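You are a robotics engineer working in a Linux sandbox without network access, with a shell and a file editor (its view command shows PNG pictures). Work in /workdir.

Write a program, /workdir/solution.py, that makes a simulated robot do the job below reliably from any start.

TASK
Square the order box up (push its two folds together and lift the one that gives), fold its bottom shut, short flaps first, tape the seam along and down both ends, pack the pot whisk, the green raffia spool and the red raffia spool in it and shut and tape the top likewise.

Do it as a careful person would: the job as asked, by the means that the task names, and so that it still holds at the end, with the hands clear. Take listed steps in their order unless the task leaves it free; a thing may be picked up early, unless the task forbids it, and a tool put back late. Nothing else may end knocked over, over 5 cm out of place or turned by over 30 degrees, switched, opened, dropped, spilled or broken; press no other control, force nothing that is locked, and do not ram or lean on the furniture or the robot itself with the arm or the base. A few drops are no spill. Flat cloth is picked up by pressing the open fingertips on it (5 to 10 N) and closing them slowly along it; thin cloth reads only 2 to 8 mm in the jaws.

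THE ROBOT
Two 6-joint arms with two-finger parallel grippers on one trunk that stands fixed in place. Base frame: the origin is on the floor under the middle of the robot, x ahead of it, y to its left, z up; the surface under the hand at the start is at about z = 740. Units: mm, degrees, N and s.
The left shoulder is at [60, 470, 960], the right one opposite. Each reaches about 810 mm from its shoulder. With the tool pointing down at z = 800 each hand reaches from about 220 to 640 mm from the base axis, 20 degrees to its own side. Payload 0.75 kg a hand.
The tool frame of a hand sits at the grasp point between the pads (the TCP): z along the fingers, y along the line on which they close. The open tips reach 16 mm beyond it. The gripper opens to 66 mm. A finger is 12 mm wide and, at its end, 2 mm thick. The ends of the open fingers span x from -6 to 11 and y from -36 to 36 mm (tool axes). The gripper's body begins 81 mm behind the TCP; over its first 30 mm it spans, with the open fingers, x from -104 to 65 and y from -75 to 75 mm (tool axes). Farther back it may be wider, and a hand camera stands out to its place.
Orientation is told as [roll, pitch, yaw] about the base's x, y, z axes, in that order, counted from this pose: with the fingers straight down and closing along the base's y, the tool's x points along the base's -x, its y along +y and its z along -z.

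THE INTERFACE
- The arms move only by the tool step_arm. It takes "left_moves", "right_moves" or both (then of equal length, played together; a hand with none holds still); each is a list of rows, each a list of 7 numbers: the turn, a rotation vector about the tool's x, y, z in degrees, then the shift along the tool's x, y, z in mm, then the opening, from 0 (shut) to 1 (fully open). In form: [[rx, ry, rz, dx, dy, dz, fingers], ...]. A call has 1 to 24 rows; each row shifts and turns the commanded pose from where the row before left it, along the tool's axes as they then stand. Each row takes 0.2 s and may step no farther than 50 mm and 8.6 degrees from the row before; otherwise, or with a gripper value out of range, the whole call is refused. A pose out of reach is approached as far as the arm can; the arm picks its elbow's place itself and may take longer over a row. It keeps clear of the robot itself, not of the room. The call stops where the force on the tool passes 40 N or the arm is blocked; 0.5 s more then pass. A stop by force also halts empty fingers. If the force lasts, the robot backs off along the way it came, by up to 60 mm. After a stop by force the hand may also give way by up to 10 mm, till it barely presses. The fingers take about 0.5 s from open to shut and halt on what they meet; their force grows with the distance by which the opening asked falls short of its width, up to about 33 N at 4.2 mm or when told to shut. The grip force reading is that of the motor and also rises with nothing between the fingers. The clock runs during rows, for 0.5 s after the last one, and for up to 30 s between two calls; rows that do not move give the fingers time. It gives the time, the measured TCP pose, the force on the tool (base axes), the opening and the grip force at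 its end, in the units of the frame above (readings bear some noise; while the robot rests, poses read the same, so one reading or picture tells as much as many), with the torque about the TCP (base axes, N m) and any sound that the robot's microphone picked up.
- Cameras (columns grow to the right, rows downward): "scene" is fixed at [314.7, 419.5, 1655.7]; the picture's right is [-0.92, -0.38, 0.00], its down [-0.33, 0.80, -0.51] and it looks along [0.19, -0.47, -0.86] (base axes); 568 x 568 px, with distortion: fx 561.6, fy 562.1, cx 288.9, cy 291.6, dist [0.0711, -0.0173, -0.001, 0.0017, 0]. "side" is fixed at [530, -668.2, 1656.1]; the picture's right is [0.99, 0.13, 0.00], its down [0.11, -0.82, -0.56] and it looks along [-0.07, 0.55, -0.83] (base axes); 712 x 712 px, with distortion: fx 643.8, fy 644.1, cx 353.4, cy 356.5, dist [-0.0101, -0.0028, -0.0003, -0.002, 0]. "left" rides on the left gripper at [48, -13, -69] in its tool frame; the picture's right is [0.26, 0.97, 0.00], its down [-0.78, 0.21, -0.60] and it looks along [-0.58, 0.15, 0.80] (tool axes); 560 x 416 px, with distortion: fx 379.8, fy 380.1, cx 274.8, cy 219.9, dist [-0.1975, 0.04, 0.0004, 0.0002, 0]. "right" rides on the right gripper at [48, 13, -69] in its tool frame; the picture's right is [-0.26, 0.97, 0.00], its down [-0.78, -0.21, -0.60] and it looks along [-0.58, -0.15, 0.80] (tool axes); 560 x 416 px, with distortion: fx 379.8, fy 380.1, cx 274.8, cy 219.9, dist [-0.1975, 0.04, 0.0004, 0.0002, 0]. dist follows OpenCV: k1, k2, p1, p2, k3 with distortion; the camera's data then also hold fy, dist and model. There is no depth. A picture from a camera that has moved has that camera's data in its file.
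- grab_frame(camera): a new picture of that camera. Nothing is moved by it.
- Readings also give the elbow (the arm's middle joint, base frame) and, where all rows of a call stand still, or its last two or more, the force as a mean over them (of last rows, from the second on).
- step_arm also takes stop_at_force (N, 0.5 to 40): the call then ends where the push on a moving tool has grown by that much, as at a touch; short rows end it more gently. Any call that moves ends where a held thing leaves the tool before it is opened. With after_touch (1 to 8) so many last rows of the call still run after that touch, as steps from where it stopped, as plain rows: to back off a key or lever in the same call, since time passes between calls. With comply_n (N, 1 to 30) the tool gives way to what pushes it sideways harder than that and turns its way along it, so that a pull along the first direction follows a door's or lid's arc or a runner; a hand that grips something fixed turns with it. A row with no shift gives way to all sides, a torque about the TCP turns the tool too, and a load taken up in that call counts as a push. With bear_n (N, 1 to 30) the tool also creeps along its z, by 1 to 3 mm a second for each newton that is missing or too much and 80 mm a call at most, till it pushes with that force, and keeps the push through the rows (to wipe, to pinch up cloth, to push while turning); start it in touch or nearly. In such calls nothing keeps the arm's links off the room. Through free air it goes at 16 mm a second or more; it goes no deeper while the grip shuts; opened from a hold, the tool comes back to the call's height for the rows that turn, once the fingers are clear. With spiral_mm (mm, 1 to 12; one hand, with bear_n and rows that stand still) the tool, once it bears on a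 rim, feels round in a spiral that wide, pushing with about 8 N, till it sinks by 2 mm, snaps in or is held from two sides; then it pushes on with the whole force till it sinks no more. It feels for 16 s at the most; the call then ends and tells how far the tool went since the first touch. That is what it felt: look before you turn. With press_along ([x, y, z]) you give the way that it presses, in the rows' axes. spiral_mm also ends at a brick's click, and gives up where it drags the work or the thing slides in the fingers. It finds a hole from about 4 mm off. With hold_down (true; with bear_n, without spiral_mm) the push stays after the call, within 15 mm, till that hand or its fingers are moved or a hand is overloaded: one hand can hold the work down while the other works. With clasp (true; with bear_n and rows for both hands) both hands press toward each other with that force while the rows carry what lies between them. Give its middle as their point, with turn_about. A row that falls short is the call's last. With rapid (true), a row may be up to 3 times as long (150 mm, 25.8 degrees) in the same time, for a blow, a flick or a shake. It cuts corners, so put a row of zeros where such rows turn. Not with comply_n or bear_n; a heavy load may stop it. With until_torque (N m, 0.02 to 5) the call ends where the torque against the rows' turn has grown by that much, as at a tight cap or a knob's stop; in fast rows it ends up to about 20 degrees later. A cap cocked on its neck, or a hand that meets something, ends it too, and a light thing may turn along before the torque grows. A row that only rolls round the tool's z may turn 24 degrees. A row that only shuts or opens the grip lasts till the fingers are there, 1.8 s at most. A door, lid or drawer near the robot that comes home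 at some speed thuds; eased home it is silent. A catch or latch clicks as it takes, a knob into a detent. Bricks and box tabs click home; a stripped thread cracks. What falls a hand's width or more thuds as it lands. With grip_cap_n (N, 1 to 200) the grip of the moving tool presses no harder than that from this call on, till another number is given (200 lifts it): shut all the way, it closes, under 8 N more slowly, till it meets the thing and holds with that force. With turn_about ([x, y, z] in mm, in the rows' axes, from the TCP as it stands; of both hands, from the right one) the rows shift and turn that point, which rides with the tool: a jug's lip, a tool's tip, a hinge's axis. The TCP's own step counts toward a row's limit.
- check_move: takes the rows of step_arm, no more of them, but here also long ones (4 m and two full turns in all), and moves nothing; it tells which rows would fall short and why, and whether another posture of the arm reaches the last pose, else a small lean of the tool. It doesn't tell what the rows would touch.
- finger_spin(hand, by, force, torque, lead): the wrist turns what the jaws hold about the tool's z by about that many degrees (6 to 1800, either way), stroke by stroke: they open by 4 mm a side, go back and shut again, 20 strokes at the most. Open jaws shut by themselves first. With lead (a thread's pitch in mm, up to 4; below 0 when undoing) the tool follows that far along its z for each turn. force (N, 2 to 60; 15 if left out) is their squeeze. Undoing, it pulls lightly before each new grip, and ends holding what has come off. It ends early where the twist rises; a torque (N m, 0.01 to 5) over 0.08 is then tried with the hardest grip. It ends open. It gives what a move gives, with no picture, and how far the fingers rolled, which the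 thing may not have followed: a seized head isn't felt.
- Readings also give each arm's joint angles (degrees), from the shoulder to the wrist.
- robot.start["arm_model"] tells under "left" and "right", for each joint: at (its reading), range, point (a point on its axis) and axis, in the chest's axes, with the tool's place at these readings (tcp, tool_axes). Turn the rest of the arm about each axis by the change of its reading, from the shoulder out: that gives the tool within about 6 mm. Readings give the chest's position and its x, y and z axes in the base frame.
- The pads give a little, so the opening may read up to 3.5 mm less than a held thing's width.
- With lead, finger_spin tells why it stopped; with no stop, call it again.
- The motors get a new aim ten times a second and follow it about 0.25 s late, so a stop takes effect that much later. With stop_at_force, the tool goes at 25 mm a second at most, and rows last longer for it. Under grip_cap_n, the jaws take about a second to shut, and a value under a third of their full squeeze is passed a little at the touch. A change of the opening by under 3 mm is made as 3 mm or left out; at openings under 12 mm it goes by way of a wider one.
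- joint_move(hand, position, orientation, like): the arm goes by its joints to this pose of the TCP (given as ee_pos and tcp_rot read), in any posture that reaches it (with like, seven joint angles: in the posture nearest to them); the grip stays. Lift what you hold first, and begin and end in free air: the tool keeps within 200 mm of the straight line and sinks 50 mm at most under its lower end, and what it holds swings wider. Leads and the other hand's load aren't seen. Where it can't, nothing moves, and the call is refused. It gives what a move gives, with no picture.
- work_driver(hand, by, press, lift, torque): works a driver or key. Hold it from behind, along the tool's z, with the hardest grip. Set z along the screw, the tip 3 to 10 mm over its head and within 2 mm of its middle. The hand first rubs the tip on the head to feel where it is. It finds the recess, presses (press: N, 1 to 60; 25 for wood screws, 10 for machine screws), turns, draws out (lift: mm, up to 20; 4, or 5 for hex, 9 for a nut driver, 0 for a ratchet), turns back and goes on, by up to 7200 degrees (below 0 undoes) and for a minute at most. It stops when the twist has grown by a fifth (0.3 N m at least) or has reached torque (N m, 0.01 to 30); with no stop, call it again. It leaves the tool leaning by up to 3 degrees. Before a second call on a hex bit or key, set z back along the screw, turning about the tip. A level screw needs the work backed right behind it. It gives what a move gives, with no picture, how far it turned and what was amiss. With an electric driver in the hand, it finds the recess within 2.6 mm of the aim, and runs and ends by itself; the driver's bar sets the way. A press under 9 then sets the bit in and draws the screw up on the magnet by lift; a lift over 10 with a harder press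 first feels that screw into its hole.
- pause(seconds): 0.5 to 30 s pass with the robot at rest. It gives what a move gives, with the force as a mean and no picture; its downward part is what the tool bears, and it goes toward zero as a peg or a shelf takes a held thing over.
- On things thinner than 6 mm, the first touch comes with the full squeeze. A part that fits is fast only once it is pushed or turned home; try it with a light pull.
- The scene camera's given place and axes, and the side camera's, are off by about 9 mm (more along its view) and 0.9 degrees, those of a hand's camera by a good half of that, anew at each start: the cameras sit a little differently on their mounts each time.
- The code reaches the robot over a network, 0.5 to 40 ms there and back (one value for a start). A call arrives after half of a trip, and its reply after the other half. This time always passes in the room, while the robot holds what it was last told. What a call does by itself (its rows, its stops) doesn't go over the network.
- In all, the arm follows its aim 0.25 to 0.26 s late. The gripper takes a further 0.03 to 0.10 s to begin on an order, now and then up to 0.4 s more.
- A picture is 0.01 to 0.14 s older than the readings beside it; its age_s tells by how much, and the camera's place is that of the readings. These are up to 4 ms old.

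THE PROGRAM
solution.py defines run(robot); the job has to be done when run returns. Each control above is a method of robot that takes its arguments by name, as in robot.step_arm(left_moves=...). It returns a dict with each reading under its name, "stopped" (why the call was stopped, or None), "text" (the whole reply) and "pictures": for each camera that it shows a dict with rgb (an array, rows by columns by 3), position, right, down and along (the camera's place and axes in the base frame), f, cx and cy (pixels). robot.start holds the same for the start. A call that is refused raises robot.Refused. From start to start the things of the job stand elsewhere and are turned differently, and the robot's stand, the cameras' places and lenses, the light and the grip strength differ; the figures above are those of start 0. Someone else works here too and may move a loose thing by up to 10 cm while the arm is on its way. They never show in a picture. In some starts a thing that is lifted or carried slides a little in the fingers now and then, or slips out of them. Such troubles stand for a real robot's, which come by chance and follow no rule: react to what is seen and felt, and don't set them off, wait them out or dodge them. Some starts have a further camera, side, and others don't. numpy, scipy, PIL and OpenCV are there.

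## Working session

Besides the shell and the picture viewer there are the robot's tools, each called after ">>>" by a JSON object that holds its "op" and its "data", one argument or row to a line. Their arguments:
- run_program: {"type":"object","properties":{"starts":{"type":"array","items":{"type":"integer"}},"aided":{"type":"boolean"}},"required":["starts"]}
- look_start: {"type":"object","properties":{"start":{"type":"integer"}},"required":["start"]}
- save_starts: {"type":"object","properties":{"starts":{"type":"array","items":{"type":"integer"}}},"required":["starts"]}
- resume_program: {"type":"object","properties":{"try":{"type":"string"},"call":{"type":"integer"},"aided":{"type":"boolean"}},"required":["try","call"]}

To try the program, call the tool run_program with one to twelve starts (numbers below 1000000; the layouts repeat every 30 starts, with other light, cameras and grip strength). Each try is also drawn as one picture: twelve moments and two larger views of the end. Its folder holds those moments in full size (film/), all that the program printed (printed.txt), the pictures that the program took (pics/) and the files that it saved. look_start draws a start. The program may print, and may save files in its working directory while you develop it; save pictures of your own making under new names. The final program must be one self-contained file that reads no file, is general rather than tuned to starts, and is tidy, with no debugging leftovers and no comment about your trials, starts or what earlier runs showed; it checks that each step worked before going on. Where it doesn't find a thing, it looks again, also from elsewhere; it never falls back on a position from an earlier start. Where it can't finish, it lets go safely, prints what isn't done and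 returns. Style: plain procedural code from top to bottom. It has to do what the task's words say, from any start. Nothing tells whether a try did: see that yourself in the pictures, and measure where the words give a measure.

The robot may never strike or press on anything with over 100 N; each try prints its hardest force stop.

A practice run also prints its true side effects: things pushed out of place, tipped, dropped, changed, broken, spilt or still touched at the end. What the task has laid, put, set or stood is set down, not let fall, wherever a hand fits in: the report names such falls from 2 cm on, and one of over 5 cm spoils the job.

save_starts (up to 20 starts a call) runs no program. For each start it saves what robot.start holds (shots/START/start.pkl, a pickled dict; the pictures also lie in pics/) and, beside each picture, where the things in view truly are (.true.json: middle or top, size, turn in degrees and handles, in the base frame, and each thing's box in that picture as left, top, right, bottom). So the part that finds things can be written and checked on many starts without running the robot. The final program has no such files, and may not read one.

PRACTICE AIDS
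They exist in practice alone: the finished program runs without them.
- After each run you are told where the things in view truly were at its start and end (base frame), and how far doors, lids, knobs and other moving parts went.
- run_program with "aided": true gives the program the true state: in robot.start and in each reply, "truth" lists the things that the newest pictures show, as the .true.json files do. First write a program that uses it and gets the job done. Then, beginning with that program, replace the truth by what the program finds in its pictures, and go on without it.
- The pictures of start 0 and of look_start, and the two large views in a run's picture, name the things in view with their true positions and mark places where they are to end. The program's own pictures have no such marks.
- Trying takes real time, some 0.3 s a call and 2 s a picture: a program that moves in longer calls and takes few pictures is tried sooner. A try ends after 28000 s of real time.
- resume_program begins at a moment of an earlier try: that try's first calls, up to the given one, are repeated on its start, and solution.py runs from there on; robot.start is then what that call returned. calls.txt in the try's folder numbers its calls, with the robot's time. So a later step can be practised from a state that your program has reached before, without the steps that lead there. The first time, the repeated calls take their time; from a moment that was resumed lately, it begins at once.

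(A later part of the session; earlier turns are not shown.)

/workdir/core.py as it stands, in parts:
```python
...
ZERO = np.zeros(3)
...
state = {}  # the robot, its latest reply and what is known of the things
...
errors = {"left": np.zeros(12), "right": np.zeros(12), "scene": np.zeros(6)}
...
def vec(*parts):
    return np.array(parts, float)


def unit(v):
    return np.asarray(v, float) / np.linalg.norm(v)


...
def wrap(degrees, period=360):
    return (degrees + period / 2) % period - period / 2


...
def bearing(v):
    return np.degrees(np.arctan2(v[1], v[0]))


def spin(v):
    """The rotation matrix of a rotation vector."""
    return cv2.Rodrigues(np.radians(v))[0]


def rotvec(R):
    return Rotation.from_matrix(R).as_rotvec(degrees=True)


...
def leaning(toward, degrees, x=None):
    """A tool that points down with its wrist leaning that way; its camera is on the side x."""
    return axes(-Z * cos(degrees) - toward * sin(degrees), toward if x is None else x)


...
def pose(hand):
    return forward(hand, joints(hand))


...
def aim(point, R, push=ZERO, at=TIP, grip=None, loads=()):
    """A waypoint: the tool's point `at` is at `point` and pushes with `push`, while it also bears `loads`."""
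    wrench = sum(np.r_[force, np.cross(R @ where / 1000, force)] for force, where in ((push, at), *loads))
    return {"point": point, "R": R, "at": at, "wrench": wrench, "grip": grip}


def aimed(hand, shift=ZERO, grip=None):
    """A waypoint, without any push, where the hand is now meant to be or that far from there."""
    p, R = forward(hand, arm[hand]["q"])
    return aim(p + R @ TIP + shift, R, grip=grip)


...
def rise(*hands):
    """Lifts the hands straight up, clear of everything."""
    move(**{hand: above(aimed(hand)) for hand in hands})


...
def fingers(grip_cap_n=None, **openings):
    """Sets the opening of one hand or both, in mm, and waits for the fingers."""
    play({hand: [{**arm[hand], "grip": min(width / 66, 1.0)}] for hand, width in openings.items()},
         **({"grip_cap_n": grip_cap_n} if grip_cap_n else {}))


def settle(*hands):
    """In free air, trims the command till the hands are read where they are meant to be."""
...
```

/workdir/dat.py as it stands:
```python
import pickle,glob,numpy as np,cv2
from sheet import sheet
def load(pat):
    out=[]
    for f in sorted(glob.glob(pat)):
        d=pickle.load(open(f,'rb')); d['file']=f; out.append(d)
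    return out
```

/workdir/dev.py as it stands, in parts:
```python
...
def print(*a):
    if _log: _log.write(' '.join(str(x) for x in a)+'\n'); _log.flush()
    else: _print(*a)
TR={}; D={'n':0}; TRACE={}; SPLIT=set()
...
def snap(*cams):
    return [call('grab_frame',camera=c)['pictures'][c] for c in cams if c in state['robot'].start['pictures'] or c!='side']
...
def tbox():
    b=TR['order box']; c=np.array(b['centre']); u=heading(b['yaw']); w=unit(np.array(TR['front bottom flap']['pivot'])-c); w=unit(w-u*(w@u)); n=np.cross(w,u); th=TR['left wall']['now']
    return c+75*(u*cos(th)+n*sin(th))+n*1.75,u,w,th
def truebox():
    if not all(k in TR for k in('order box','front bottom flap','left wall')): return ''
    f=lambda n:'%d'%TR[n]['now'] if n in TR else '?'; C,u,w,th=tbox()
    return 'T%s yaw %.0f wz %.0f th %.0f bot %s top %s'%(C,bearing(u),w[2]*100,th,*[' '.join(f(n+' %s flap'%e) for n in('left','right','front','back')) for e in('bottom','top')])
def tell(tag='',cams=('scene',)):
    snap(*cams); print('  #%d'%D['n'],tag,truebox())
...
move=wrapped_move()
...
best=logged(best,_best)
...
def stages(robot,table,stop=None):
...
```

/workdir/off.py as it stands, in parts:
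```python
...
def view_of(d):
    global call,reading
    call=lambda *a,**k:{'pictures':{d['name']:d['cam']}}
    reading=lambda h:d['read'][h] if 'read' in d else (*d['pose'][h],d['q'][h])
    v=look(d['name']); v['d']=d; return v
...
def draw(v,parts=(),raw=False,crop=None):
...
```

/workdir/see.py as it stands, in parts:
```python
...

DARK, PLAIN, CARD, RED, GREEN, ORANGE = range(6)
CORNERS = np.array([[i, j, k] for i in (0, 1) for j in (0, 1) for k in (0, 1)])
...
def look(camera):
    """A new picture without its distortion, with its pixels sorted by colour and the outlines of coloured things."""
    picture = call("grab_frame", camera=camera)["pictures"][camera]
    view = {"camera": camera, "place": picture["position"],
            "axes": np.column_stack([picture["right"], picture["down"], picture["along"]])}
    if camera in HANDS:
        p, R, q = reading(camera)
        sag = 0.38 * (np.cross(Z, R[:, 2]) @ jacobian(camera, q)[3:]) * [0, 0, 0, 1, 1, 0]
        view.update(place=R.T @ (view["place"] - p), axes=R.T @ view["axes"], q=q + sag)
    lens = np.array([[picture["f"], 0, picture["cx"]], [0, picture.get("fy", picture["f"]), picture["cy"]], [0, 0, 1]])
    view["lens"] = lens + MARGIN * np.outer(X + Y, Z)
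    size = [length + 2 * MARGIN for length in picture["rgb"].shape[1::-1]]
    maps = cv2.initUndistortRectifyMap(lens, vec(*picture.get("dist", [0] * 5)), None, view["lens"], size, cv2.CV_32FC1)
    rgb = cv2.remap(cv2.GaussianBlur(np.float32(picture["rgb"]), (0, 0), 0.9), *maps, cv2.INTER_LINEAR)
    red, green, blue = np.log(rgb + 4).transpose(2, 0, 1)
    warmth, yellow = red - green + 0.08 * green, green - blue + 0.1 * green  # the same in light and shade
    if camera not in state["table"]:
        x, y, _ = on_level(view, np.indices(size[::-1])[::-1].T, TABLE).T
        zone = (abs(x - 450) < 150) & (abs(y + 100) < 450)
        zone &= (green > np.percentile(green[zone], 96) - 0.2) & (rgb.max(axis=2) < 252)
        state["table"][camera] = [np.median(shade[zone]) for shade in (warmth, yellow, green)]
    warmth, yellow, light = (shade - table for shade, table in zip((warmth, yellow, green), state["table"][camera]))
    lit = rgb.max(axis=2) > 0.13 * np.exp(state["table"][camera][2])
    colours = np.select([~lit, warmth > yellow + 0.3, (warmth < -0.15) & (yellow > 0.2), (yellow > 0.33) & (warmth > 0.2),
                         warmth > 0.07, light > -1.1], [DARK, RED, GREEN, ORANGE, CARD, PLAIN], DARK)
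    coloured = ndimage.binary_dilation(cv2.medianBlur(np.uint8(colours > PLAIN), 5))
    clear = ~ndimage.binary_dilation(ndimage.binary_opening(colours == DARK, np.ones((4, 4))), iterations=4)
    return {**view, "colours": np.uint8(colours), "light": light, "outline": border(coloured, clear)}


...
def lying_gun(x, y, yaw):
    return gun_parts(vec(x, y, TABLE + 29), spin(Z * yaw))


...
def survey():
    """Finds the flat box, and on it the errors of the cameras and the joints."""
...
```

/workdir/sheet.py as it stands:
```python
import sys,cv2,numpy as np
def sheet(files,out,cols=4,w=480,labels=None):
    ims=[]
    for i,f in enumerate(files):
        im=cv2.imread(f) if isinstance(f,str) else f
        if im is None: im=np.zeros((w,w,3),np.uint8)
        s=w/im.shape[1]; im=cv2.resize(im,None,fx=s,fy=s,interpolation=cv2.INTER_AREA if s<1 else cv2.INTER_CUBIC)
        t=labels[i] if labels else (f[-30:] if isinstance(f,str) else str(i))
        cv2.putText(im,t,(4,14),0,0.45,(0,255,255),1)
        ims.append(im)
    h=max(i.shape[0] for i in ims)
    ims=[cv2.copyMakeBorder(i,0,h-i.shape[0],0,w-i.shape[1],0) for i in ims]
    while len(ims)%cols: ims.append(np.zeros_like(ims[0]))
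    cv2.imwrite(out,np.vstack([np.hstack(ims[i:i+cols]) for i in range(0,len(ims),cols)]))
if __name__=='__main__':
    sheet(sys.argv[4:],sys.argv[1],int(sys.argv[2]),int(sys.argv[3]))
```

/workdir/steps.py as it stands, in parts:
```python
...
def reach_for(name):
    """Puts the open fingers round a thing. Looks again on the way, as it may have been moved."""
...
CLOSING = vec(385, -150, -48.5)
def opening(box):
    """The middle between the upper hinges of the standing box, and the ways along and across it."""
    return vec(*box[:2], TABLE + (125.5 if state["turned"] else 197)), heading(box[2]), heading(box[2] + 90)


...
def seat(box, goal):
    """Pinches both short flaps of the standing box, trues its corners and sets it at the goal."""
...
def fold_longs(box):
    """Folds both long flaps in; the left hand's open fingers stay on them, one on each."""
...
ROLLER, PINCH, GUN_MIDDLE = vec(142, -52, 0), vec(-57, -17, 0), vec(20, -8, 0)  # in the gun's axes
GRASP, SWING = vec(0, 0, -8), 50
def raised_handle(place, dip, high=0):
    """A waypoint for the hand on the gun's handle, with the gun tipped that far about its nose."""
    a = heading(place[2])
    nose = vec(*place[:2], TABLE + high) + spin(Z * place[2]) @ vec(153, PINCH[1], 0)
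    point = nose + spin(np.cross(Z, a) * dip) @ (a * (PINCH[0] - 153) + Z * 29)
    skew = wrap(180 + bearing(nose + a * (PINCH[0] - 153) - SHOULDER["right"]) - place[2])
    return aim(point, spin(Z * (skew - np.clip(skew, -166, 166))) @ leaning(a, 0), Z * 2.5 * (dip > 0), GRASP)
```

```bash
cd /workdir && cat >> steps.py <<'E'


def hang(swing, twist=0, along=0, deep=0):
    """The gun's origin and axes in the tool's frame, for a grip that is that far off."""
    R = spin(Y * -swing) @ np.diag([1.0, -1, -1]) @ spin(Z * twist)
    return GRASP - R @ (PINCH + vec(along, 0, deep)), R


def gun_at(point, u, pitch, push=ZERO):
    """A waypoint for the right hand with the gun's roller at this point and the gun upright along u."""
    origin, R = hang(*state["hold"])
    upright = spin(Z * bearing(u)) @ spin(Y * pitch) @ spin(X * 90)
    return aim(point, upright @ R.T, push, origin + R @ ROLLER, loads=[(Z * 4.5, origin + R @ GUN_MIDDLE)])


def take_gun():
    """Takes the tape gun by its handle. In a light grip it swings nose down, along the fingers."""
    reach_for("tape gun")
    place = state["places"]["tape gun"]
    fingers(right=0, grip_cap_n=17)
    move(right=[raised_handle(place, dip) for dip in (10, 25, 40, SWING)], step=15)
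    fingers(right=0, grip_cap_n=200)
    state["hold"] = vec(SWING, 0, 0, 0)
    clear = aim(vec(420, -500, 1020), raised_handle(place, 0)["R"], Z * 4.5, GRASP)
    move(right=[{**raised_handle(place, SWING, 40), "wrench": clear["wrench"]}, clear, {**clear, "R": leaning(-X, 0)}])


def tape(box):
    """Runs one strip of tape up the right wall, along the seam and down the left wall, and tears it off."""
    middle, u, v = opening(box)

    def roll(along, high, pitch, inward=0, down=0, aside=0):
        return gun_at(middle + u * along + v * aside + Z * (high + 2.5), u, pitch, -u * inward - Z * down)
    move(right=[roll(260, 30, 100, aside=-80), roll(205, 25, 100)])
    settle("right")
    gunrep('ready',('scene','left','right')); d,rel=gunrep('ready'); state["hold"][0]=rel
    move(right=roll(205, 25, 100))
    move(right=[roll(195, -20, 125), roll(180, -62, 142)], step=15)
    settle("right")
    gunrep('near',('scene','left','right'))
    move(right=[roll(160, -62, 142), roll(153, -62, 142, 10)], step=7)
    move(right=roll(153, -5, 142, 10, -2), step=7)
    move(right=[roll(150, 7, 130, 8, 5), roll(141, 12, 110, 4, 10), roll(115, 12, 92, 3, 11)], step=7, turn=4)
    move(right=roll(35, 12, 88, 3, 11), step=9)
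    side, spot = leaning(unit(v - u * 0.6), 45), middle - u * 30 + v * 58 + Z * 2
    move(left=[aimed("left", Z * 30), aim(spot + Z * 35, side, grip=0), aim(spot, side), aim(spot, side, -Z * 20)], step=12)
    move(right=roll(-120, 12, 75, 3, 11), step=9)
    move(right=[roll(-141, 12, 62, 0, 10), roll(-150, 7, 42, -7, 8), roll(-153, -5, 25, -10, 3)], step=7, turn=4)
    move(right=roll(-153, -64, 22, -10, 3), step=7)
    move(right=[roll(-175, -64, 30), roll(-215, -20, 55)], step=10)
    move(right=roll(-215, 80, 85), step=10)
    rise("left")
E
cat >> dev.py <<'E'
def truegun():
    g=TR.get('red tape gun')
    if not g: return None
    c=np.array(g['centre']); h=np.array(g['handles'][0]); p,R0=pose('right')
    def res(x):
        R=spin(x)
        return np.r_[(c+R@vec(-93.4,-17,0)-h),(np.degrees(np.arccos(R[2,2]))-g['tilt']),0.1*(R[:,1]+R0[:,1])*57,wrap(bearing(R[:,0])-g['yaw'])*np.hypot(R[0,0],R[1,0])]
    return c,spin(least_squares(res,rotvec(R0@spin(Y*-50)@np.diag([1.,-1,-1]))).x)
def gunrep(tag='',cams=('scene',)):
    TR.pop('red tape gun',0); snap(*cams); t=truegun(); heard=' '.join(sorted({h[:12]+'x%d'%state['heard'].count(h) for h in state['heard']}))
    if not t: print('  #%d'%D['n'],tag,'no gun',truebox(),heard); return None,50
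    c,Rg=t; p,R0=pose('right'); C,u,w,th=tbox(); d=c+Rg@ROLLER-C-Z*63; rel=-rotvec(R0.T@Rg@np.diag([1.,-1,-1])); d=vec(d@u,d@np.cross(Z,u),d[2])
    print('  #%d'%D['n'],tag,'roller',d,'rel',rel,'pinch',Rg.T@(p+R0@GRASP-c),truebox()[1:].replace('wz 100 ',''),heard)
    return d,rel[1]
E
cat > e1.py <<'E'
TRACE.update(take_gun=gunrep,tape=gunrep); SPLIT.update(['tape','take_gun'])
def run(robot):
    stages(robot,[('survey',lambda b:survey()),('room',make_room),('square',square_up),('up',stand_up),('seat',lambda b:seat(b,CLOSING)),('shorts',fold_shorts),('longs',lambda b:(fold_longs(b),tell())[0]),('gun',lambda b:take_gun()),('tape',tape)])
E
./mk see.py steps.py dev.py e1.py
```

```text
(no output)
```

>>> {"op": "resume_program", "data": {
  "try": "055_start7",
  "call": 24,
  "aided": true
}}

```text
start 7: the program ran to its end; ended at 41 s after 0 calls; force stops 0; side effects: none; picture: runs/056_start7/film.png
truly, at the start (base frame, mm): order box middle [418.0, -122.0, 742.0], turned -85.0 degrees; pot whisk middle [418.0, 147.0, 764.0], turned 85.0 degrees; order box inside top [364.0, -126.0, 818.0], turned -85.0 degrees; green raffia spool middle [327.0, 262.0, 768.0], turned 8.0 degrees; red raffia spool middle [539.0, 269.0, 768.0], turned 23.0 degrees; order box front bottom flap middle [320.0, -130.0, 742.0], turned to 0.0 degrees (shut 90.0, open 0.0); order box left bottom flap middle [318.0, -67.0, 748.0], turned to 0.0 degrees (shut 90.0, open 0.0); order box left wall middle [413.0, -59.0, 748.0], turned to 2.0 degrees (shut 90.0, open 0.0); order box back bottom flap middle [332.0, -279.0, 751.0], turned to 0.0 degrees (shut 90.0, open 0.0); order box back wall middle [430.0, -271.0, 751.0], turned to 178.0 degrees (shut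 90.0, open 0.0); order box left top flap middle [507.0, -51.0, 748.0], turned to 0.0 degrees (shut 90.0, open 0.0); order box front top flap middle [517.0, -113.0, 742.0], turned to 0.0 degrees (shut 90.0, open 0.0); order box right bottom flap middle [341.0, -341.0, 744.0], turned to -0.0 degrees (shut 90.0, open 0.0); order box right wall middle [436.0, -334.0, 744.0], turned to 2.0 degrees (shut 90.0, open 0.0); order box back top flap middle [529.0, -263.0, 751.0], turned to 0.0 degrees (shut 90.0, open 0.0); order box right top flap middle [530.0, -326.0, 744.0], turned to -0.0 degrees (shut 90.0, open 0.0)
truly, at the end (base frame, mm): order box middle [418.0, -122.0, 742.0], turned -85.0 degrees; pot whisk middle [418.0, 147.0, 764.0], turned 85.0 degrees; order box inside top [364.0, -126.0, 818.0], turned -85.0 degrees; green raffia spool middle [327.0, 262.0, 768.0], turned 8.0 degrees; red raffia spool middle [539.0, 269.0, 768.0], turned 23.0 degrees; order box front bottom flap middle [320.0, -130.0, 742.0], turned to 0.0 degrees (shut 90.0, open 0.0); order box left bottom flap middle [318.0, -67.0, 748.0], turned to 0.0 degrees (shut 90.0, open 0.0); order box back bottom flap middle [332.0, -279.0, 751.0], turned to 0.0 degrees (shut 90.0, open 0.0); order box left wall middle [413.0, -59.0, 748.0], turned to 2.0 degrees (shut 90.0, open 0.0); order box right bottom flap middle [341.0, -341.0, 744.0], turned to -0.0 degrees (shut 90.0, open 0.0); order box back wall middle [430.0, -271.0, 751.0], turned to 178.0 degrees (shut 90.0, open 0.0); order box right wall middle [436.0, -334.0, 744.0], turned to 2.0 degrees (shut 90.0, open 0.0); order box left top flap middle [507.0, -51.0, 748.0], turned to 0.0 degrees (shut 90.0, open 0.0); order box front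 top flap middle [517.0, -113.0, 742.0], turned to 0.0 degrees (shut 90.0, open 0.0)
truly, parts that move: order box front bottom flap turns from 90 (shut) to 0 (open) degrees: 0 at the start, 0 to 0 on the way, 0 at the end; order box left bottom flap turns from 90 (shut) to 0 (open) degrees: 0 at the start, 0 to 0 on the way, 0 at the end; order box left wall turns from 90 (shut) to 0 (open) degrees: 2 at the start, 2 to 2 on the way, 2 at the end; order box back bottom flap turns from 90 (shut) to 0 (open) degrees: 0 at the start, 0 to 0 on the way, 0 at the end; order box back wall turns from 90 (shut) to 0 (open) degrees: 178 at the start, 178 to 178 on the way, 178 at the end; order box left top flap turns from 90 (shut) to 0 (open) degrees: 0 at the start, 0 to 0 on the way, 0 at the end; order box front top flap turns from 90 (shut) to 0 (open) degrees: 0 at the start, 0 to 0 on the way, 0 at the end; order box right bottom flap turns from 90 (shut) to 0 (open) degrees: -0 at the start, -0 to -0 on the way, -0 at the end
```

```bash
cd /workdir && ./L 220; tail -3 runs/055_start7/calls.txt | cut -c1-200
```

```text
/workdir/runs/056_start7/
NO STATE
151 230.1 s step_arm
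152 230.2 s grab_frame
153 230.2 s grab_frame
```

>>> {"op": "resume_program", "data": {
  "try": "055_start7",
  "call": 153,
  "aided": true
}}

```text
start 7: the program ran to its end; ended at 290 s after 27 calls; force stops 0; side effects: order box back bottom is still touched; order box front bottom is still touched; picture: runs/057_start7/film.png
truly, at the start (base frame, mm): order box middle [418.0, -122.0, 742.0], turned -85.0 degrees; pot whisk middle [418.0, 147.0, 764.0], turned 85.0 degrees; order box inside top [364.0, -126.0, 818.0], turned -85.0 degrees; green raffia spool middle [327.0, 262.0, 768.0], turned 8.0 degrees; red raffia spool middle [539.0, 269.0, 768.0], turned 23.0 degrees; order box front bottom flap middle [320.0, -130.0, 742.0], turned to 0.0 degrees (shut 90.0, open 0.0); order box left bottom flap middle [318.0, -67.0, 748.0], turned to 0.0 degrees (shut 90.0, open 0.0); order box left wall middle [413.0, -59.0, 748.0], turned to 2.0 degrees (shut 90.0, open 0.0); order box back bottom flap middle [332.0, -279.0, 751.0], turned to 0.0 degrees (shut 90.0, open 0.0); order box back wall middle [430.0, -271.0, 751.0], turned to 178.0 degrees (shut 90.0, open 0.0); order box left top flap middle [507.0, -51.0, 748.0], turned to 0.0 degrees (shut 90.0, open 0.0); order box front top flap middle [517.0, -113.0, 742.0], turned to 0.0 degrees (shut 90.0, open 0.0); order box right bottom flap middle [341.0, -341.0, 744.0], turned to -0.0 degrees (shut 90.0, open 0.0); order box right wall middle [436.0, -334.0, 744.0], turned to 2.0 degrees (shut 90.0, open 0.0); order box back top flap middle [529.0, -263.0, 751.0], turned to 0.0 degrees (shut 90.0, open 0.0); order box right top flap middle [530.0, -326.0, 744.0], turned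 to -0.0 degrees (shut 90.0, open 0.0)
truly, at the end (base frame, mm): order box middle [332.0, -189.0, 876.0], turned -49.0 degrees; pot whisk middle [461.0, 161.0, 764.0], turned 90.0 degrees; order box inside top [389.0, -138.0, 931.0], turned -49.0 degrees; green raffia spool middle [327.0, 262.0, 768.0], turned 8.0 degrees; red raffia spool middle [539.0, 269.0, 768.0], turned 23.0 degrees; order box left bottom flap middle [323.0, -66.0, 932.0], turned to 91.7 degrees (shut 90.0, open 0.0); order box front bottom flap middle [360.0, -164.0, 937.0], turned to 89.7 degrees (shut 90.0, open 0.0); order box back bottom flap middle [422.0, -117.0, 937.0], turned to 90.4 degrees (shut 90.0, open 0.0); order box left wall middle [299.0, -36.0, 876.0], turned to 87.5 degrees (shut 90.0, open 0.0); red tape gun middle [460.0, -536.0, 769.0], turned 4.0 degrees; order box back wall middle [451.0, -92.0, 876.0], turned to 92.5 degrees (shut 90.0, open 0.0); order box right bottom flap middle [460.0, -215.0, 931.0], turned to 93.6 degrees (shut 90.0, open 0.0); order box left top flap middle [299.0, -36.0, 781.0], turned to 0.0 degrees (shut 90.0, open 0.0); order box front top flap middle [332.0, -188.0, 778.0], turned to 1.6 degrees (shut 90.0, open 0.0); order box back top flap middle [451.0, -93.0, 778.0], turned to 1.1 degrees (shut 90.0, open 0.0); order box right wall middle [484.0, -245.0, 876.0], turned to 87.5 degrees (shut 90.0, open 0.0)
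truly, parts that move: order box front bottom flap turns from 90 (shut) to 0 (open) degrees: 0 at the start, 0 to 89.7 on the way, 89.7 at the end; order box left bottom flap turns from 90 (shut) to 0 (open) degrees: 0 at the start, 0 to 103.3 on the way, 91.7 at the end; order box left wall turns from 90 (shut) to 0 (open) degrees: 2 at the start, 2 to 87.7 on the way, 87.5 at the end; order box back bottom flap turns from 90 (shut) to 0 (open) degrees: 0 at the start, 0 to 90.4 on the way, 90.4 at the end; order box back wall turns from 90 (shut) to 0 (open) degrees: 178 at the start, 92.3 to 178 on the way, 92.5 at the end; order box left top flap turns from 90 (shut) to 0 (open) degrees: 0 at the start, 0 to 0 on the way, 0 at the end; order box front top flap turns from 90 (shut) to 0 (open) degrees: 0 at the start, -0.1 to 2 on the way, 1.6 at the end; order box right bottom flap turns from 90 (shut) to 0 (open) degrees: -0 at the start, -0 to 103.5 on the way, 93.6 at the end
```

```bash
cd /workdir && ./L 220
```

```text
/workdir/runs/057_start7/
resumed 055_start7/state/230.1.pkl longs 0.2
TROUBLE gun the tape gun is not to be found
```

```bash
cd /workdir && cat off.py; ls runs/057_start7/data; ./Y 4 380 - right all 0 0 0 0
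```

```text
# offline harness: exec core+see and feed pickles
import sys,time
from dat import *
exec(open('/workdir/core.py').read()+open('/workdir/see.py').read())
np.set_printoptions(precision=1,suppress=True,linewidth=200)
def reset():
    state.update(table={})
    for k in errors: errors[k]=errors[k]*0
def view_of(d):
    global call,reading
    call=lambda *a,**k:{'pictures':{d['name']:d['cam']}}
    reading=lambda h:d['read'][h] if 'read' in d else (*d['pose'][h],d['q'][h])
    v=look(d['name']); v['d']=d; return v
PAL=np.uint8([[0,0,0],[200,200,200],[80,130,170],[0,0,255],[0,200,0],[0,150,255]])
def draw(v,parts=(),raw=False,crop=None):
    if raw:
        c=v['d']['cam']; K=np.array([[c['f'],0,c['cx']],[0,c['fy'],c['cy']],[0,0,1]])
        im=cv2.remap(c['rgb'][...,::-1].copy(),*cv2.initUndistortRectifyMap(K,c['dist'],None,v['lens'],v['colours'].shape[::-1],cv2.CV_32FC1),1)
    else:
        im=PAL[v['colours']]; o=np.int32(v["outline"][v["outline"][:,2]>0]); im[o[:,1],o[:,0]]=(255,0,255)
    k=2; im=cv2.resize(im,None,fx=k,fy=k,interpolation=cv2.INTER_CUBIC if raw else cv2.INTER_NEAREST); S=silhouettes(v,parts)
    for _,p in S: cv2.polylines(im,[np.int32((p*k+(k-1)/2)*16)],True,(255,255,0),1,cv2.LINE_AA,4)
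    if crop is not None and S:
        P=np.vstack([p for _,p in S])*k; c=(P.min(0)+P.max(0))/2; r=np.ptp(P,axis=0).max()/2+crop
        im=cv2.getRectSubPix(im,(int(min(2*r,1400)),)*2,(float(c[0]),float(c[1])))
    return im
def true_box(T):
    b=T['order box']; c=np.array(b['centre']); piv=np.array(T['front bottom flap']['pivot'])
    u=heading(b['yaw']); w=unit(piv-c); w=unit(w-u*(w@u)); n=np.cross(w,u); th=T['left wall']['now']
    return c+75*(u*cos(th)+n*sin(th))+n*1.75,u,w,th
156_right.pkl
159_scene.pkl
160_right.pkl
164_right.pkl
167_scene.pkl
168_right.pkl
172_right.pkl
175_scene.pkl
176_right.pkl
180_right.pkl
```

View /workdir/v/a.png

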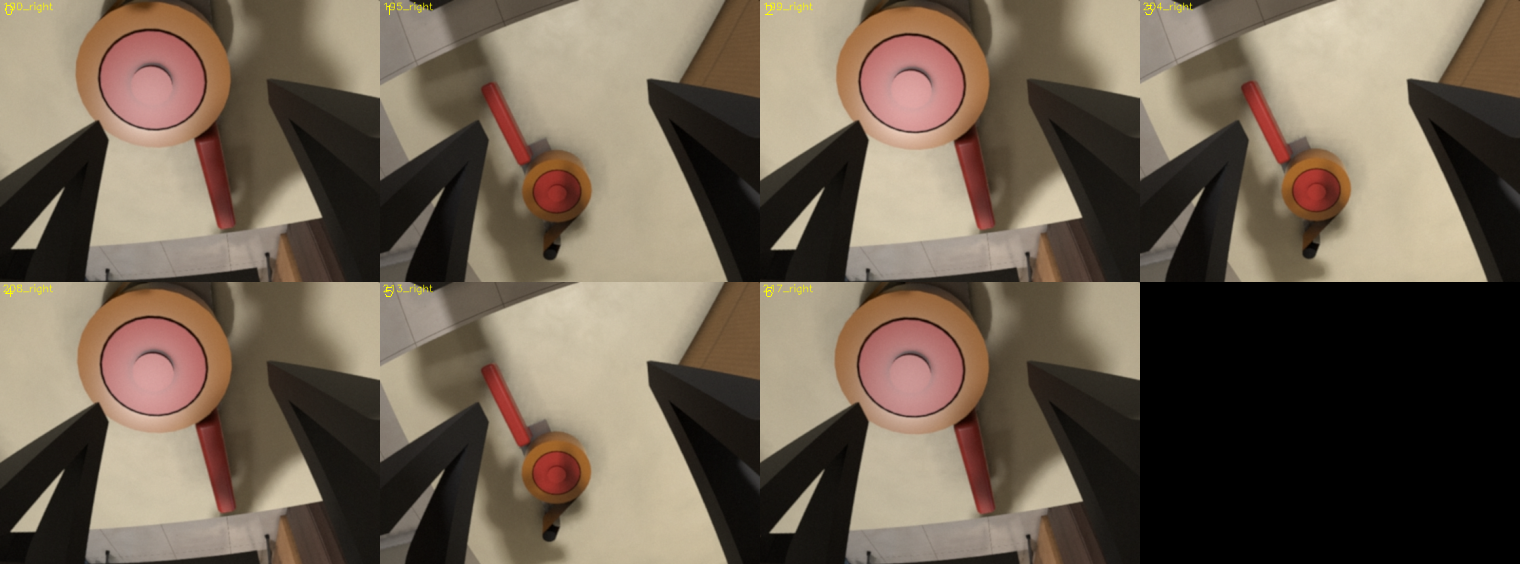

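```bash
cd /workdir && cat > c13.py <<'E'
from off import *
from sheet import sheet
ims=[]
for d in load('runs/057*/data/1[56][06]_right.pkl'):
    errors.update(d['errors']); state.update(d['state']); v=view_of(d); p=vec(457,-539,5)
    s,q=best([v],lying_gun,[p],(12,12,6)); print(s,q)
    ims+=[draw(v,lying_gun(*q),True),draw(v,lying_gun(*q))]
    if '156' in d.get('file',''): pass
sheet(ims,'v/a.png',2,700)
d=load('runs/057*/data/156_right.pkl')[0]; rgb=d['cam']['rgb'].astype(float); print(state['table'])
for x,y in((225,60),(225,170),(180,120),(140,100),(225,205),(320,270),(300,110),(100,60)):
    r,g,b=np.log(rgb[y-2:y+3,x-2:x+3].mean((0,1))+4); t=state['table']['right']; print(rgb[y,x],np.round([r-g+.08*g-t[0],g-b+.1*g-t[1],g-t[2]],2).tolist())
E
python3 c13.py
```

```text
0.33891325071496703 [ 457.7 -536.9    5.5]
0.6090432032204731 [ 454.8 -537.7    4.8]
{'scene': [np.float32(0.40525258), np.float32(0.6195576), np.float32(5.326232)], 'left': [np.float32(0.46541202), np.float32(0.6777488), np.float32(5.2154293)], 'right': [np.float32(0.4804595), np.float32(0.67003846), np.float32(5.207683)]}
[179. 107. 103.] [0.41, -0.17, -0.52]
[209. 153. 150.] [0.23, -0.15, -0.16]
[190. 132. 130.] [0.26, -0.16, -0.29]
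[170. 126.  90.] [0.2, 0.14, -0.35]
[207. 172. 151.] [0.11, -0.03, -0.04]
[102.  41.  36.] [0.67, -0.18, -1.37]
[115.  64.  60.] [0.43, -0.16, -1.02]
[171. 162. 139.] [-0.01, -0.01, -0.1]
```

View /workdir/v/a.png

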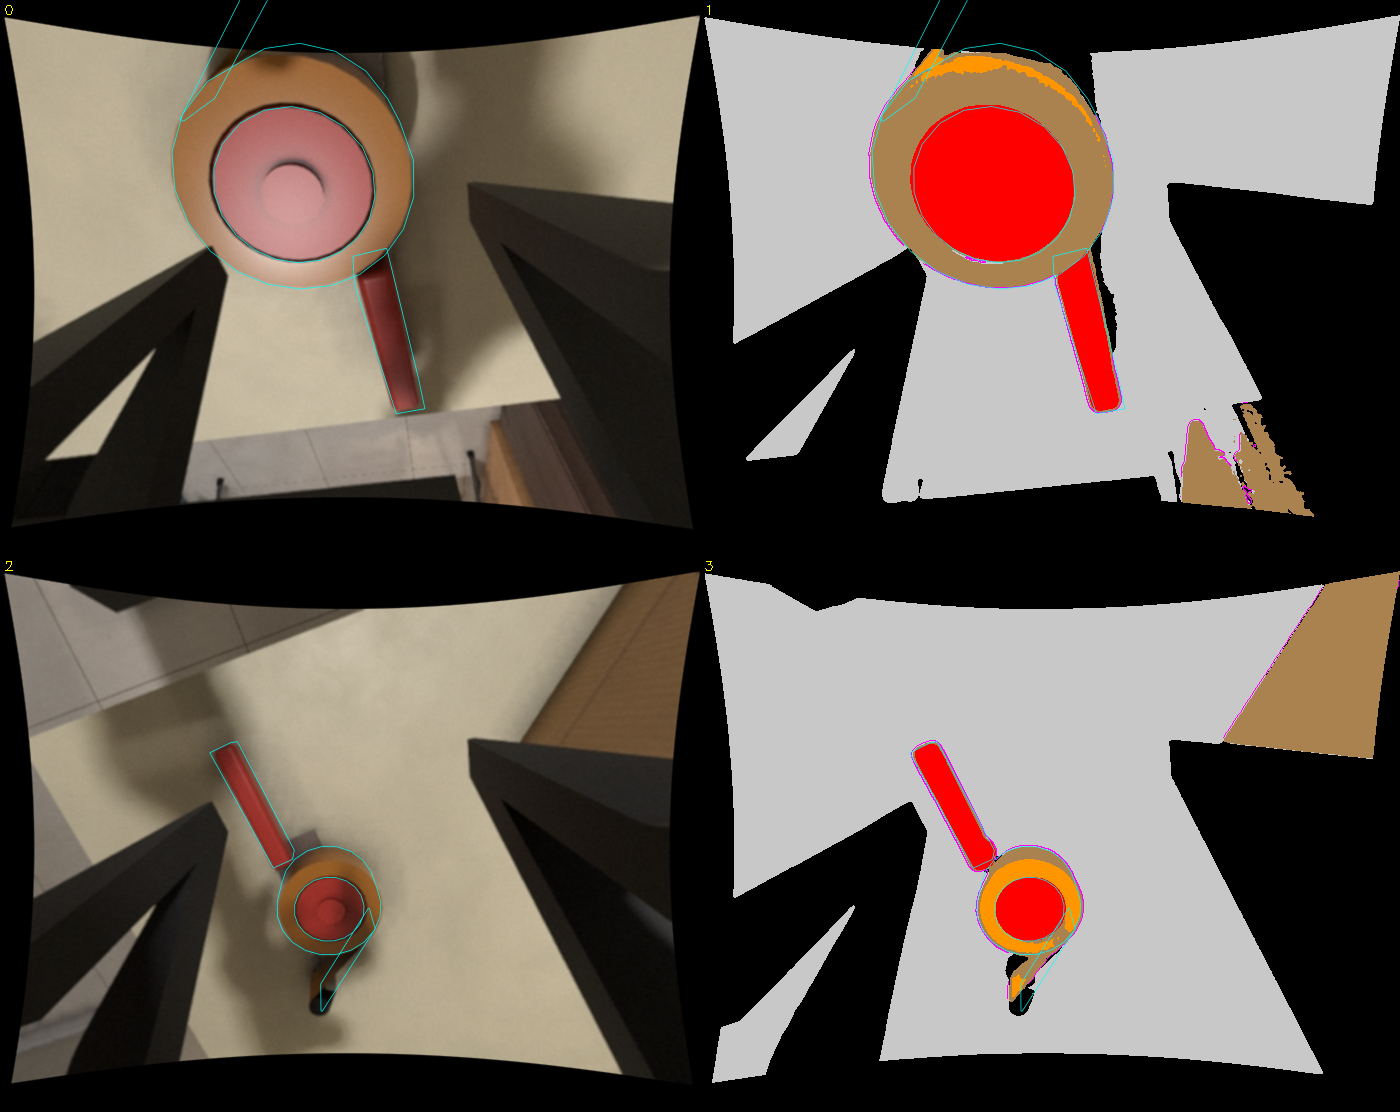

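```bash
cd /workdir && python3 - <<'E'
s=open('see.py').read()
s=s.replace("DARK, PLAIN, CARD, RED, GREEN, ORANGE = range(6)","DARK, PLAIN, CARD, RED, GREEN = range(5)")
s=s.replace('''(yellow > 0.2), (yellow > 0.33) & (warmth > 0.2),
                         warmth > 0.07, light > -1.1], [DARK, RED, GREEN, ORANGE, CARD, PLAIN], DARK)''','''(yellow > 0.2), warmth > 0.07, light > -1.1],
                        [DARK, RED, GREEN, CARD, PLAIN], DARK)''').replace("ORANGE","CARD")
open('see.py','w').write(s)
E
python3 c13.py | head -2; ./mk see.py steps.py dev.py e1.py
```

```text
0.9072854802375588 [ 457.7 -536.9    5.5]
0.8201677556884008 [ 454.8 -537.7    4.8]
```

>>> {"op": "resume_program", "data": {
  "try": "055_start7",
  "call": 153,
  "aided": true
}}

```text
start 7: the program ran to its end; ended at 316 s after 82 calls; force stops 0; side effects: order gun is still touched; picture: runs/058_start7/film.png
truly, at the start (base frame, mm): order box middle [418.0, -122.0, 742.0], turned -85.0 degrees; pot whisk middle [418.0, 147.0, 764.0], turned 85.0 degrees; order box inside top [364.0, -126.0, 818.0], turned -85.0 degrees; green raffia spool middle [327.0, 262.0, 768.0], turned 8.0 degrees; red raffia spool middle [539.0, 269.0, 768.0], turned 23.0 degrees; order box front bottom flap middle [320.0, -130.0, 742.0], turned to 0.0 degrees (shut 90.0, open 0.0); order box left bottom flap middle [318.0, -67.0, 748.0], turned to 0.0 degrees (shut 90.0, open 0.0); order box left wall middle [413.0, -59.0, 748.0], turned to 2.0 degrees (shut 90.0, open 0.0); order box back bottom flap middle [332.0, -279.0, 751.0], turned to 0.0 degrees (shut 90.0, open 0.0); order box back wall middle [430.0, -271.0, 751.0], turned to 178.0 degrees (shut 90.0, open 0.0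); order box left top flap middle [507.0, -51.0, 748.0], turned to 0.0 degrees (shut 90.0, open 0.0); order box front top flap middle [517.0, -113.0, 742.0], turned to 0.0 degrees (shut 90.0, open 0.0); order box right bottom flap middle [341.0, -341.0, 744.0], turned to -0.0 degrees (shut 90.0, open 0.0); order box right wall middle [436.0, -334.0, 744.0], turned to 2.0 degrees (shut 90.0, open 0.0); order box back top flap middle [529.0, -263.0, 751.0], turned to 0.0 degrees (shut 90.0, open 0.0); order box right top flap middle [530.0, -326.0, 744.0], turned to -0.0 degrees (shut 90.0, open 0.0)
truly, at the end (base frame, mm): order box middle [375.0, -155.0, 876.0], turned -60.0 degrees; pot whisk middle [461.0, 161.0, 764.0], turned 90.0 degrees; order box inside top [441.0, -117.0, 931.0], turned -60.0 degrees; green raffia spool middle [327.0, 262.0, 768.0], turned 8.0 degrees; red raffia spool middle [539.0, 269.0, 768.0], turned 23.0 degrees; red tape gun middle [252.0, -27.0, 1157.0], turned -135.0 degrees; order box front bottom flap middle [401.0, -140.0, 960.0], turned to 52.9 degrees (shut 90.0, open 0.0); order box back bottom flap middle [484.0, -98.0, 960.0], turned to 53.4 degrees (shut 90.0, open 0.0); order box left bottom flap middle [391.0, -32.0, 932.0], turned to 91.5 degrees (shut 90.0, open 0.0); order box right bottom flap middle [494.0, -206.0, 931.0], turned to 93.3 degrees (shut 90.0, open 0.0); order box left wall middle [373.0, 2.0, 876.0], turned to 88.0 degrees (shut 90.0, open 0.0); order box back wall middle [510.0, -83.0, 876.0], turned to 92.0 degrees (shut 90.0, open 0.0); order box right wall middle [513.0, -239.0, 876.0], turned to 88.0 degrees (shut 90.0, open 0.0); order box left top flap middle [373.0, 2.0, 782.0], turned to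 0.0 degrees (shut 90.0, open 0.0); order box front top flap middle [375.0, -155.0, 778.0], turned to 0.6 degrees (shut 90.0, open 0.0); order box back top flap middle [509.0, -83.0, 778.0], turned to 2.0 degrees (shut 90.0, open 0.0)
truly, parts that move: order box front bottom flap turns from 90 (shut) to 0 (open) degrees: 0 at the start, 0 to 90.1 on the way, 52.9 at the end; order box left bottom flap turns from 90 (shut) to 0 (open) degrees: 0 at the start, 0 to 91.8 on the way, 91.5 at the end; order box left wall turns from 90 (shut) to 0 (open) degrees: 2 at the start, 2 to 88 on the way, 88 at the end; order box back bottom flap turns from 90 (shut) to 0 (open) degrees: 0 at the start, 0 to 90.4 on the way, 53.4 at the end; order box back wall turns from 90 (shut) to 0 (open) degrees: 178 at the start, 92 to 178 on the way, 92 at the end; order box left top flap turns from 90 (shut) to 0 (open) degrees: 0 at the start, 0 to 0 on the way, 0 at the end; order box front top flap turns from 90 (shut) to 0 (open) degrees: 0 at the start, 0 to 1.8 on the way, 0.6 at the end; order box right bottom flap turns from 90 (shut) to 0 (open) degrees: -0 at the start, -0 to 93.6 on the way, 93.3 at the end
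```

```bash
cd /workdir && ./L 190
```

```text
/workdir/runs/058_start7/
resumed 055_start7/state/230.1.pkl longs 0.2
#160 reach_for tape  0.76 [458 -536 5] err [-2 0]
 take_gun:953 r e[0 -1 -3] F[1 -0 -11] w22 q[-14 21 117 -0 42 162]
  #163  roller [472 -117 -176] rel [-1 12 -0] pinch [-62 -21 -3] [392 -141 876] yaw -49 th 88 bot 91 93 89 90 top 0 0 1 1 
 take_gun:953 r e[0 -0 -4] F[2 -1 -10] w22 q[-13 18 110 -0 52 163]
  #165  roller [478 -107 -175] rel [1 27 -0] pinch [-65 -22 -7] [392 -141 876] yaw -49 th 88 bot 91 93 89 90 top 0 0 1 1 
 take_gun:953 r e[1 -1 -0] F[-10 2 -3] w22 q[-11 19 99 -0 63 164]
  #167  roller [482 -101 -176] rel [3 44 1] pinch [-65 -21 -13] [392 -141 876] yaw -49 th 88 bot 91 93 89 90 top 0 0 1 1 
 take_gun:953 r e[-1 -0 -3] F[-12 2 -5] w22 q[-10 22 89 -0 69 165]
  #169  roller [494 -81 -161] rel [2 46 0] pinch [-65 -22 -14] [392 -141 876] yaw -49 th 88 bot 91 93 89 90 top 0 0 1 1 
 take_gun:957 r e[1 0 -6] F[4 -2 -10] w22 q[-10 20 85 -0 76 165]
  #172  roller [492 -81 -127] rel [-0 46 -0] pinch [-65 -22 -14] [392 -141 876] yaw -49 th 88 bot 91 93 89 90 top 0 0 1 1 
 take_gun:957 r e[1 -2 -3] F[12 -2 -3] w22 q[-5 1 98 0 81 170]
  #174  roller [405 -107 -61] rel [3 46 1] pinch [-65 -21 -13] [392 -141 876] yaw -49 th 88 bot 91 93 89 90 top 0 0 1 1 
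 take_gun:957 r e[-1 2 -2] F[10 -0 -3] w22 q[-5 1 99 0 81 -4]
  #177  roller [162 -298 -61] rel [1 46 1] pinch [-59 -12 -7] [392 -141 876] yaw -49 th 88 bot 91 93 89 90 top 0 0 1 1 
== MARK gun call 177 t 258.9
 tape:966 r e[-1 -1 -1] F[-11 3 -11] w22 q[-11 10 68 36 82 -47]
  #179  roller [258 -113 25] rel [1 46 1] pinch [-62 -15 -2] [392 -141 876] yaw -49 th 88 bot 91 93 89 90 top 0 0 1 1 
 tape:966 r e[-0 1 -2] F[-13 -0 -11] w22 q[2 14 65 32 75 -36]
  #181  roller [202 -29 19] rel [0 46 1] pinch [-62 -15 -2] [392 -141 876] yaw -49 th 88 bot 91 93 89 90 top 0 0 1 1 
  #185 ready roller [205 -32 22] rel [1 46 1] pinch [-62 -15 -3] [392 -141 876] yaw -49 th 88 bot 91 93 89 90 top 0 0 1 1 
  #186 ready roller [205 -32 22] rel [1 46 1] pinch [-62 -15 -3] [392 -141 876] yaw -49 th 88 bot 91 93 89 90 top 0 0 1 1 
 tape:969 r e[3 -0 -5] F[19 0 3] w22 q[1 13 67 34 71 -38]
  #188  roller [204 -19 16] rel [2 46 1] pinch [-62 -15 -2] [392 -141 876] yaw -49 th 88 bot 91 93 89 90 top 0 0 1 1 
 tape:970 r e[0 -2 0] F[-12 3 -6] w22 q[-10 30 62 53 82 -42]
  #190  roller [195 -23 -27] rel [2 45 2] pinch [-63 -16 -3] [392 -141 876] yaw -49 th 88 bot 91 93 89 90 top 0 0 1 1 
 tape:970 r e[-1 -2 -0] F[-15 5 -3] w22 q[-13 44 61 63 86 -44]
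  #192  roller [177 -22 -69] rel [3 46 2] pinch [-64 -15 -2] [392 -141 876] yaw -49 th 88 bot 91 93 89 90 top 0 0 1 1 
  #195 near roller [178 -22 -71] rel [2 46 2] pinch [-64 -16 -2] [392 -141 876] yaw -49 th 88 bot 91 93 89 90 top 0 0 1 1 
 tape:973 r e[-0 -2 -9] F[20 -5 -8] w22 q[-12 41 67 64 84 -46]
  #197  roller [156 -24 -77] rel [2 45 2] pinch [-64 -16 -2] [392 -141 876] yaw -49 th 88 bot 91 93 89 90 top 0 0 1 1 
 tape:973 r e[-4 10 -6] F[22 -9 -7] w22 q[-10 40 70 65 84 -49]
  #199  roller [153 -28 -96] rel [2 44 8] pinch [-64 -15 -2] [392 -141 876] yaw -49 th 88 bot 91 93 89 90 top 0 0 1 1 
 tape:974 r e[-4 18 -5] F[9 -4 -9] w23 q[-9 37 64 64 88 -41]
  #201  roller [153 -50 -37] rel [7 37 10] pinch [-63 -16 -1] [392 -141 876] yaw -49 th 88 bot 91 93 89 90 top 0 0 1 1 
 tape:975 r e[-6 18 -12] F[20 -5 -4] w22 q[-6 27 69 56 82 -41]
  #203  roller [153 -55 -26] rel [8 37 10] pinch [-63 -16 -1] [392 -141 876] yaw -49 th 88 bot 91 93 89 90 top 0 0 1 1 
 tape:975 r e[-1 8 -17] F[17 -0 -0] w22 q[3 12 77 41 70 -39]
  #205  roller [151 -55 -14] rel [6 38 9] pinch [-62 -16 -2] [392 -141 876] yaw -49 th 88 bot 91 93 89 90 top 0 0 1 1 
 tape:975 r e[4 -6 -19] F[15 0 -1] w22 q[18 -1 88 20 56 -31]
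  #207  roller [151 -56 -10] rel [4 38 8] pinch [-61 -16 -1] [392 -141 876] yaw -49 th 87 bot 91 93 89 90 top 0 0 1 1 
 tape:976 r e[-9 8 -6] F[-5 -3 -3] w21 q[37 -7 93 3 51 -5]
  #209  roller [12 -79 14] rel [3 29 -2] pinch [-63 -17 -2] [390 -141 876] yaw -49 th 87 bot 91 93 90 90 top 0 0 1 1 
 tape:978 l e[1 1 -1] F[-0 0 -6] w66 q[60 37 54 12 58 -22]
  #211  roller [13 -89 19] rel [4 26 -1] pinch [-63 -17 -2] [390 -141 876] yaw -49 th 87 bot 91 93 59 59 top 0 0 1 1 
 tape:978 l e[-3 -1 6] F[-16 17 -3] w0 q[47 48 39 41 70 -67]
  #213  roller [15 -128 17] rel [5 27 -1] pinch [-63 -17 -2] [433 -130 876] yaw -58 th 88 bot 91 93 53 54 top 0 0 0 1 
 tape:978 l e[-4 -4 12] F[-16 15 -0] w0 q[47 51 39 42 70 -69]
  #215  roller [17 -135 15] rel [4 28 -2] pinch [-64 -17 -2] [442 -127 876] yaw -60 th 87 bot 91 93 52 78 top 0 0 0 1 
 tape:978 l e[-4 -0 -4] F[-9 9 14] w0 q[47 52 39 41 70 -70]
  #217  roller [20 -137 15] rel [4 28 -2] pinch [-63 -17 -2] [443 -122 876] yaw -60 th 88 bot 91 93 52 90 top 0 0 0 2 
 tape:979 r e[-11 7 -14] F[-3 -10 -9] w21 q[75 5 80 -34 66 34]
  #219  roller [-136 -173 7] rel [5 27 -1] pinch [-63 -18 -3] [443 -122 876] yaw -60 th 88 bot 91 93 52 90 top 0 0 0 2 
 tape:980 r e[-3 1 -11] F[-1 -14 -9] w21 q[84 17 67 -46 79 36]
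  #221  roller [-152 -171 5] rel [6 28 -1] pinch [-63 -19 -3] [443 -122 876] yaw -60 th 88 bot 91 93 52 90 top 0 0 0 2 
 tape:980 r e[23 -10 -9] F[-0 -18 -8] w21 q[90 36 50 -61 93 30]
  #223  roller [-141 -162 -4] rel [6 27 -2] pinch [-63 -19 -3] [443 -122 876] yaw -60 th 88 bot 91 93 52 90 top 0 0 0 2 
 tape:980 r e[37 -14 -3] F[1 -20 -5] w21 q[93 51 39 -72 100 23]
  #225  roller [-130 -156 -15] rel [6 28 -1] pinch [-64 -19 -4] [443 -122 876] yaw -60 th 88 bot 91 93 52 90 top 0 0 0 2 
 tape:981 r e[38 -14 -6] F[1 -18 -3] w21 q[93 57 42 -73 99 28]
  #227  roller [-128 -156 -73] rel [7 27 -1] pinch [-63 -19 -4] [443 -122 876] yaw -60 th 88 bot 91 93 52 90 top 0 0 0 2 
 tape:982 r e[0 0 -2] F[-4 30 -5] w21 q[97 54 38 -69 97 30]
  #229  roller [-181 -170 -75] rel [7 28 -2] pinch [-64 -19 -4] [443 -122 876] yaw -60 th 88 bot 91 93 52 90 top 0 0 0 2 
 tape:982 r e[1 0 -6] F[-0 26 0] w21 q[93 37 44 -54 90 35]
  #231  roller [-218 -177 -25] rel [7 28 -1] pinch [-64 -19 -4] [443 -122 876] yaw -60 th 88 bot 91 93 52 90 top 0 0 0 2 
 tape:983 r e[1 2 -4] F[4 17 5] w21 q[78 14 54 -29 79 33]
  #233  roller [-216 -171 82] rel [5 28 -1] pinch [-64 -19 -3] [443 -122 876] yaw -60 th 88 bot 91 93 52 90 top 0 0 0 2 
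 tape:984 l e[2 0 -2] F[13 -13 1] w0 q[47 41 39 41 67 -63]
  #235  roller [-214 -173 82] rel [5 28 -1] pinch [-64 -19 -3] [443 -119 876] yaw -60 th 88 bot 91 93 52 53 top 0 0 0 2 
== MARK tape call 235 t 316.4
```

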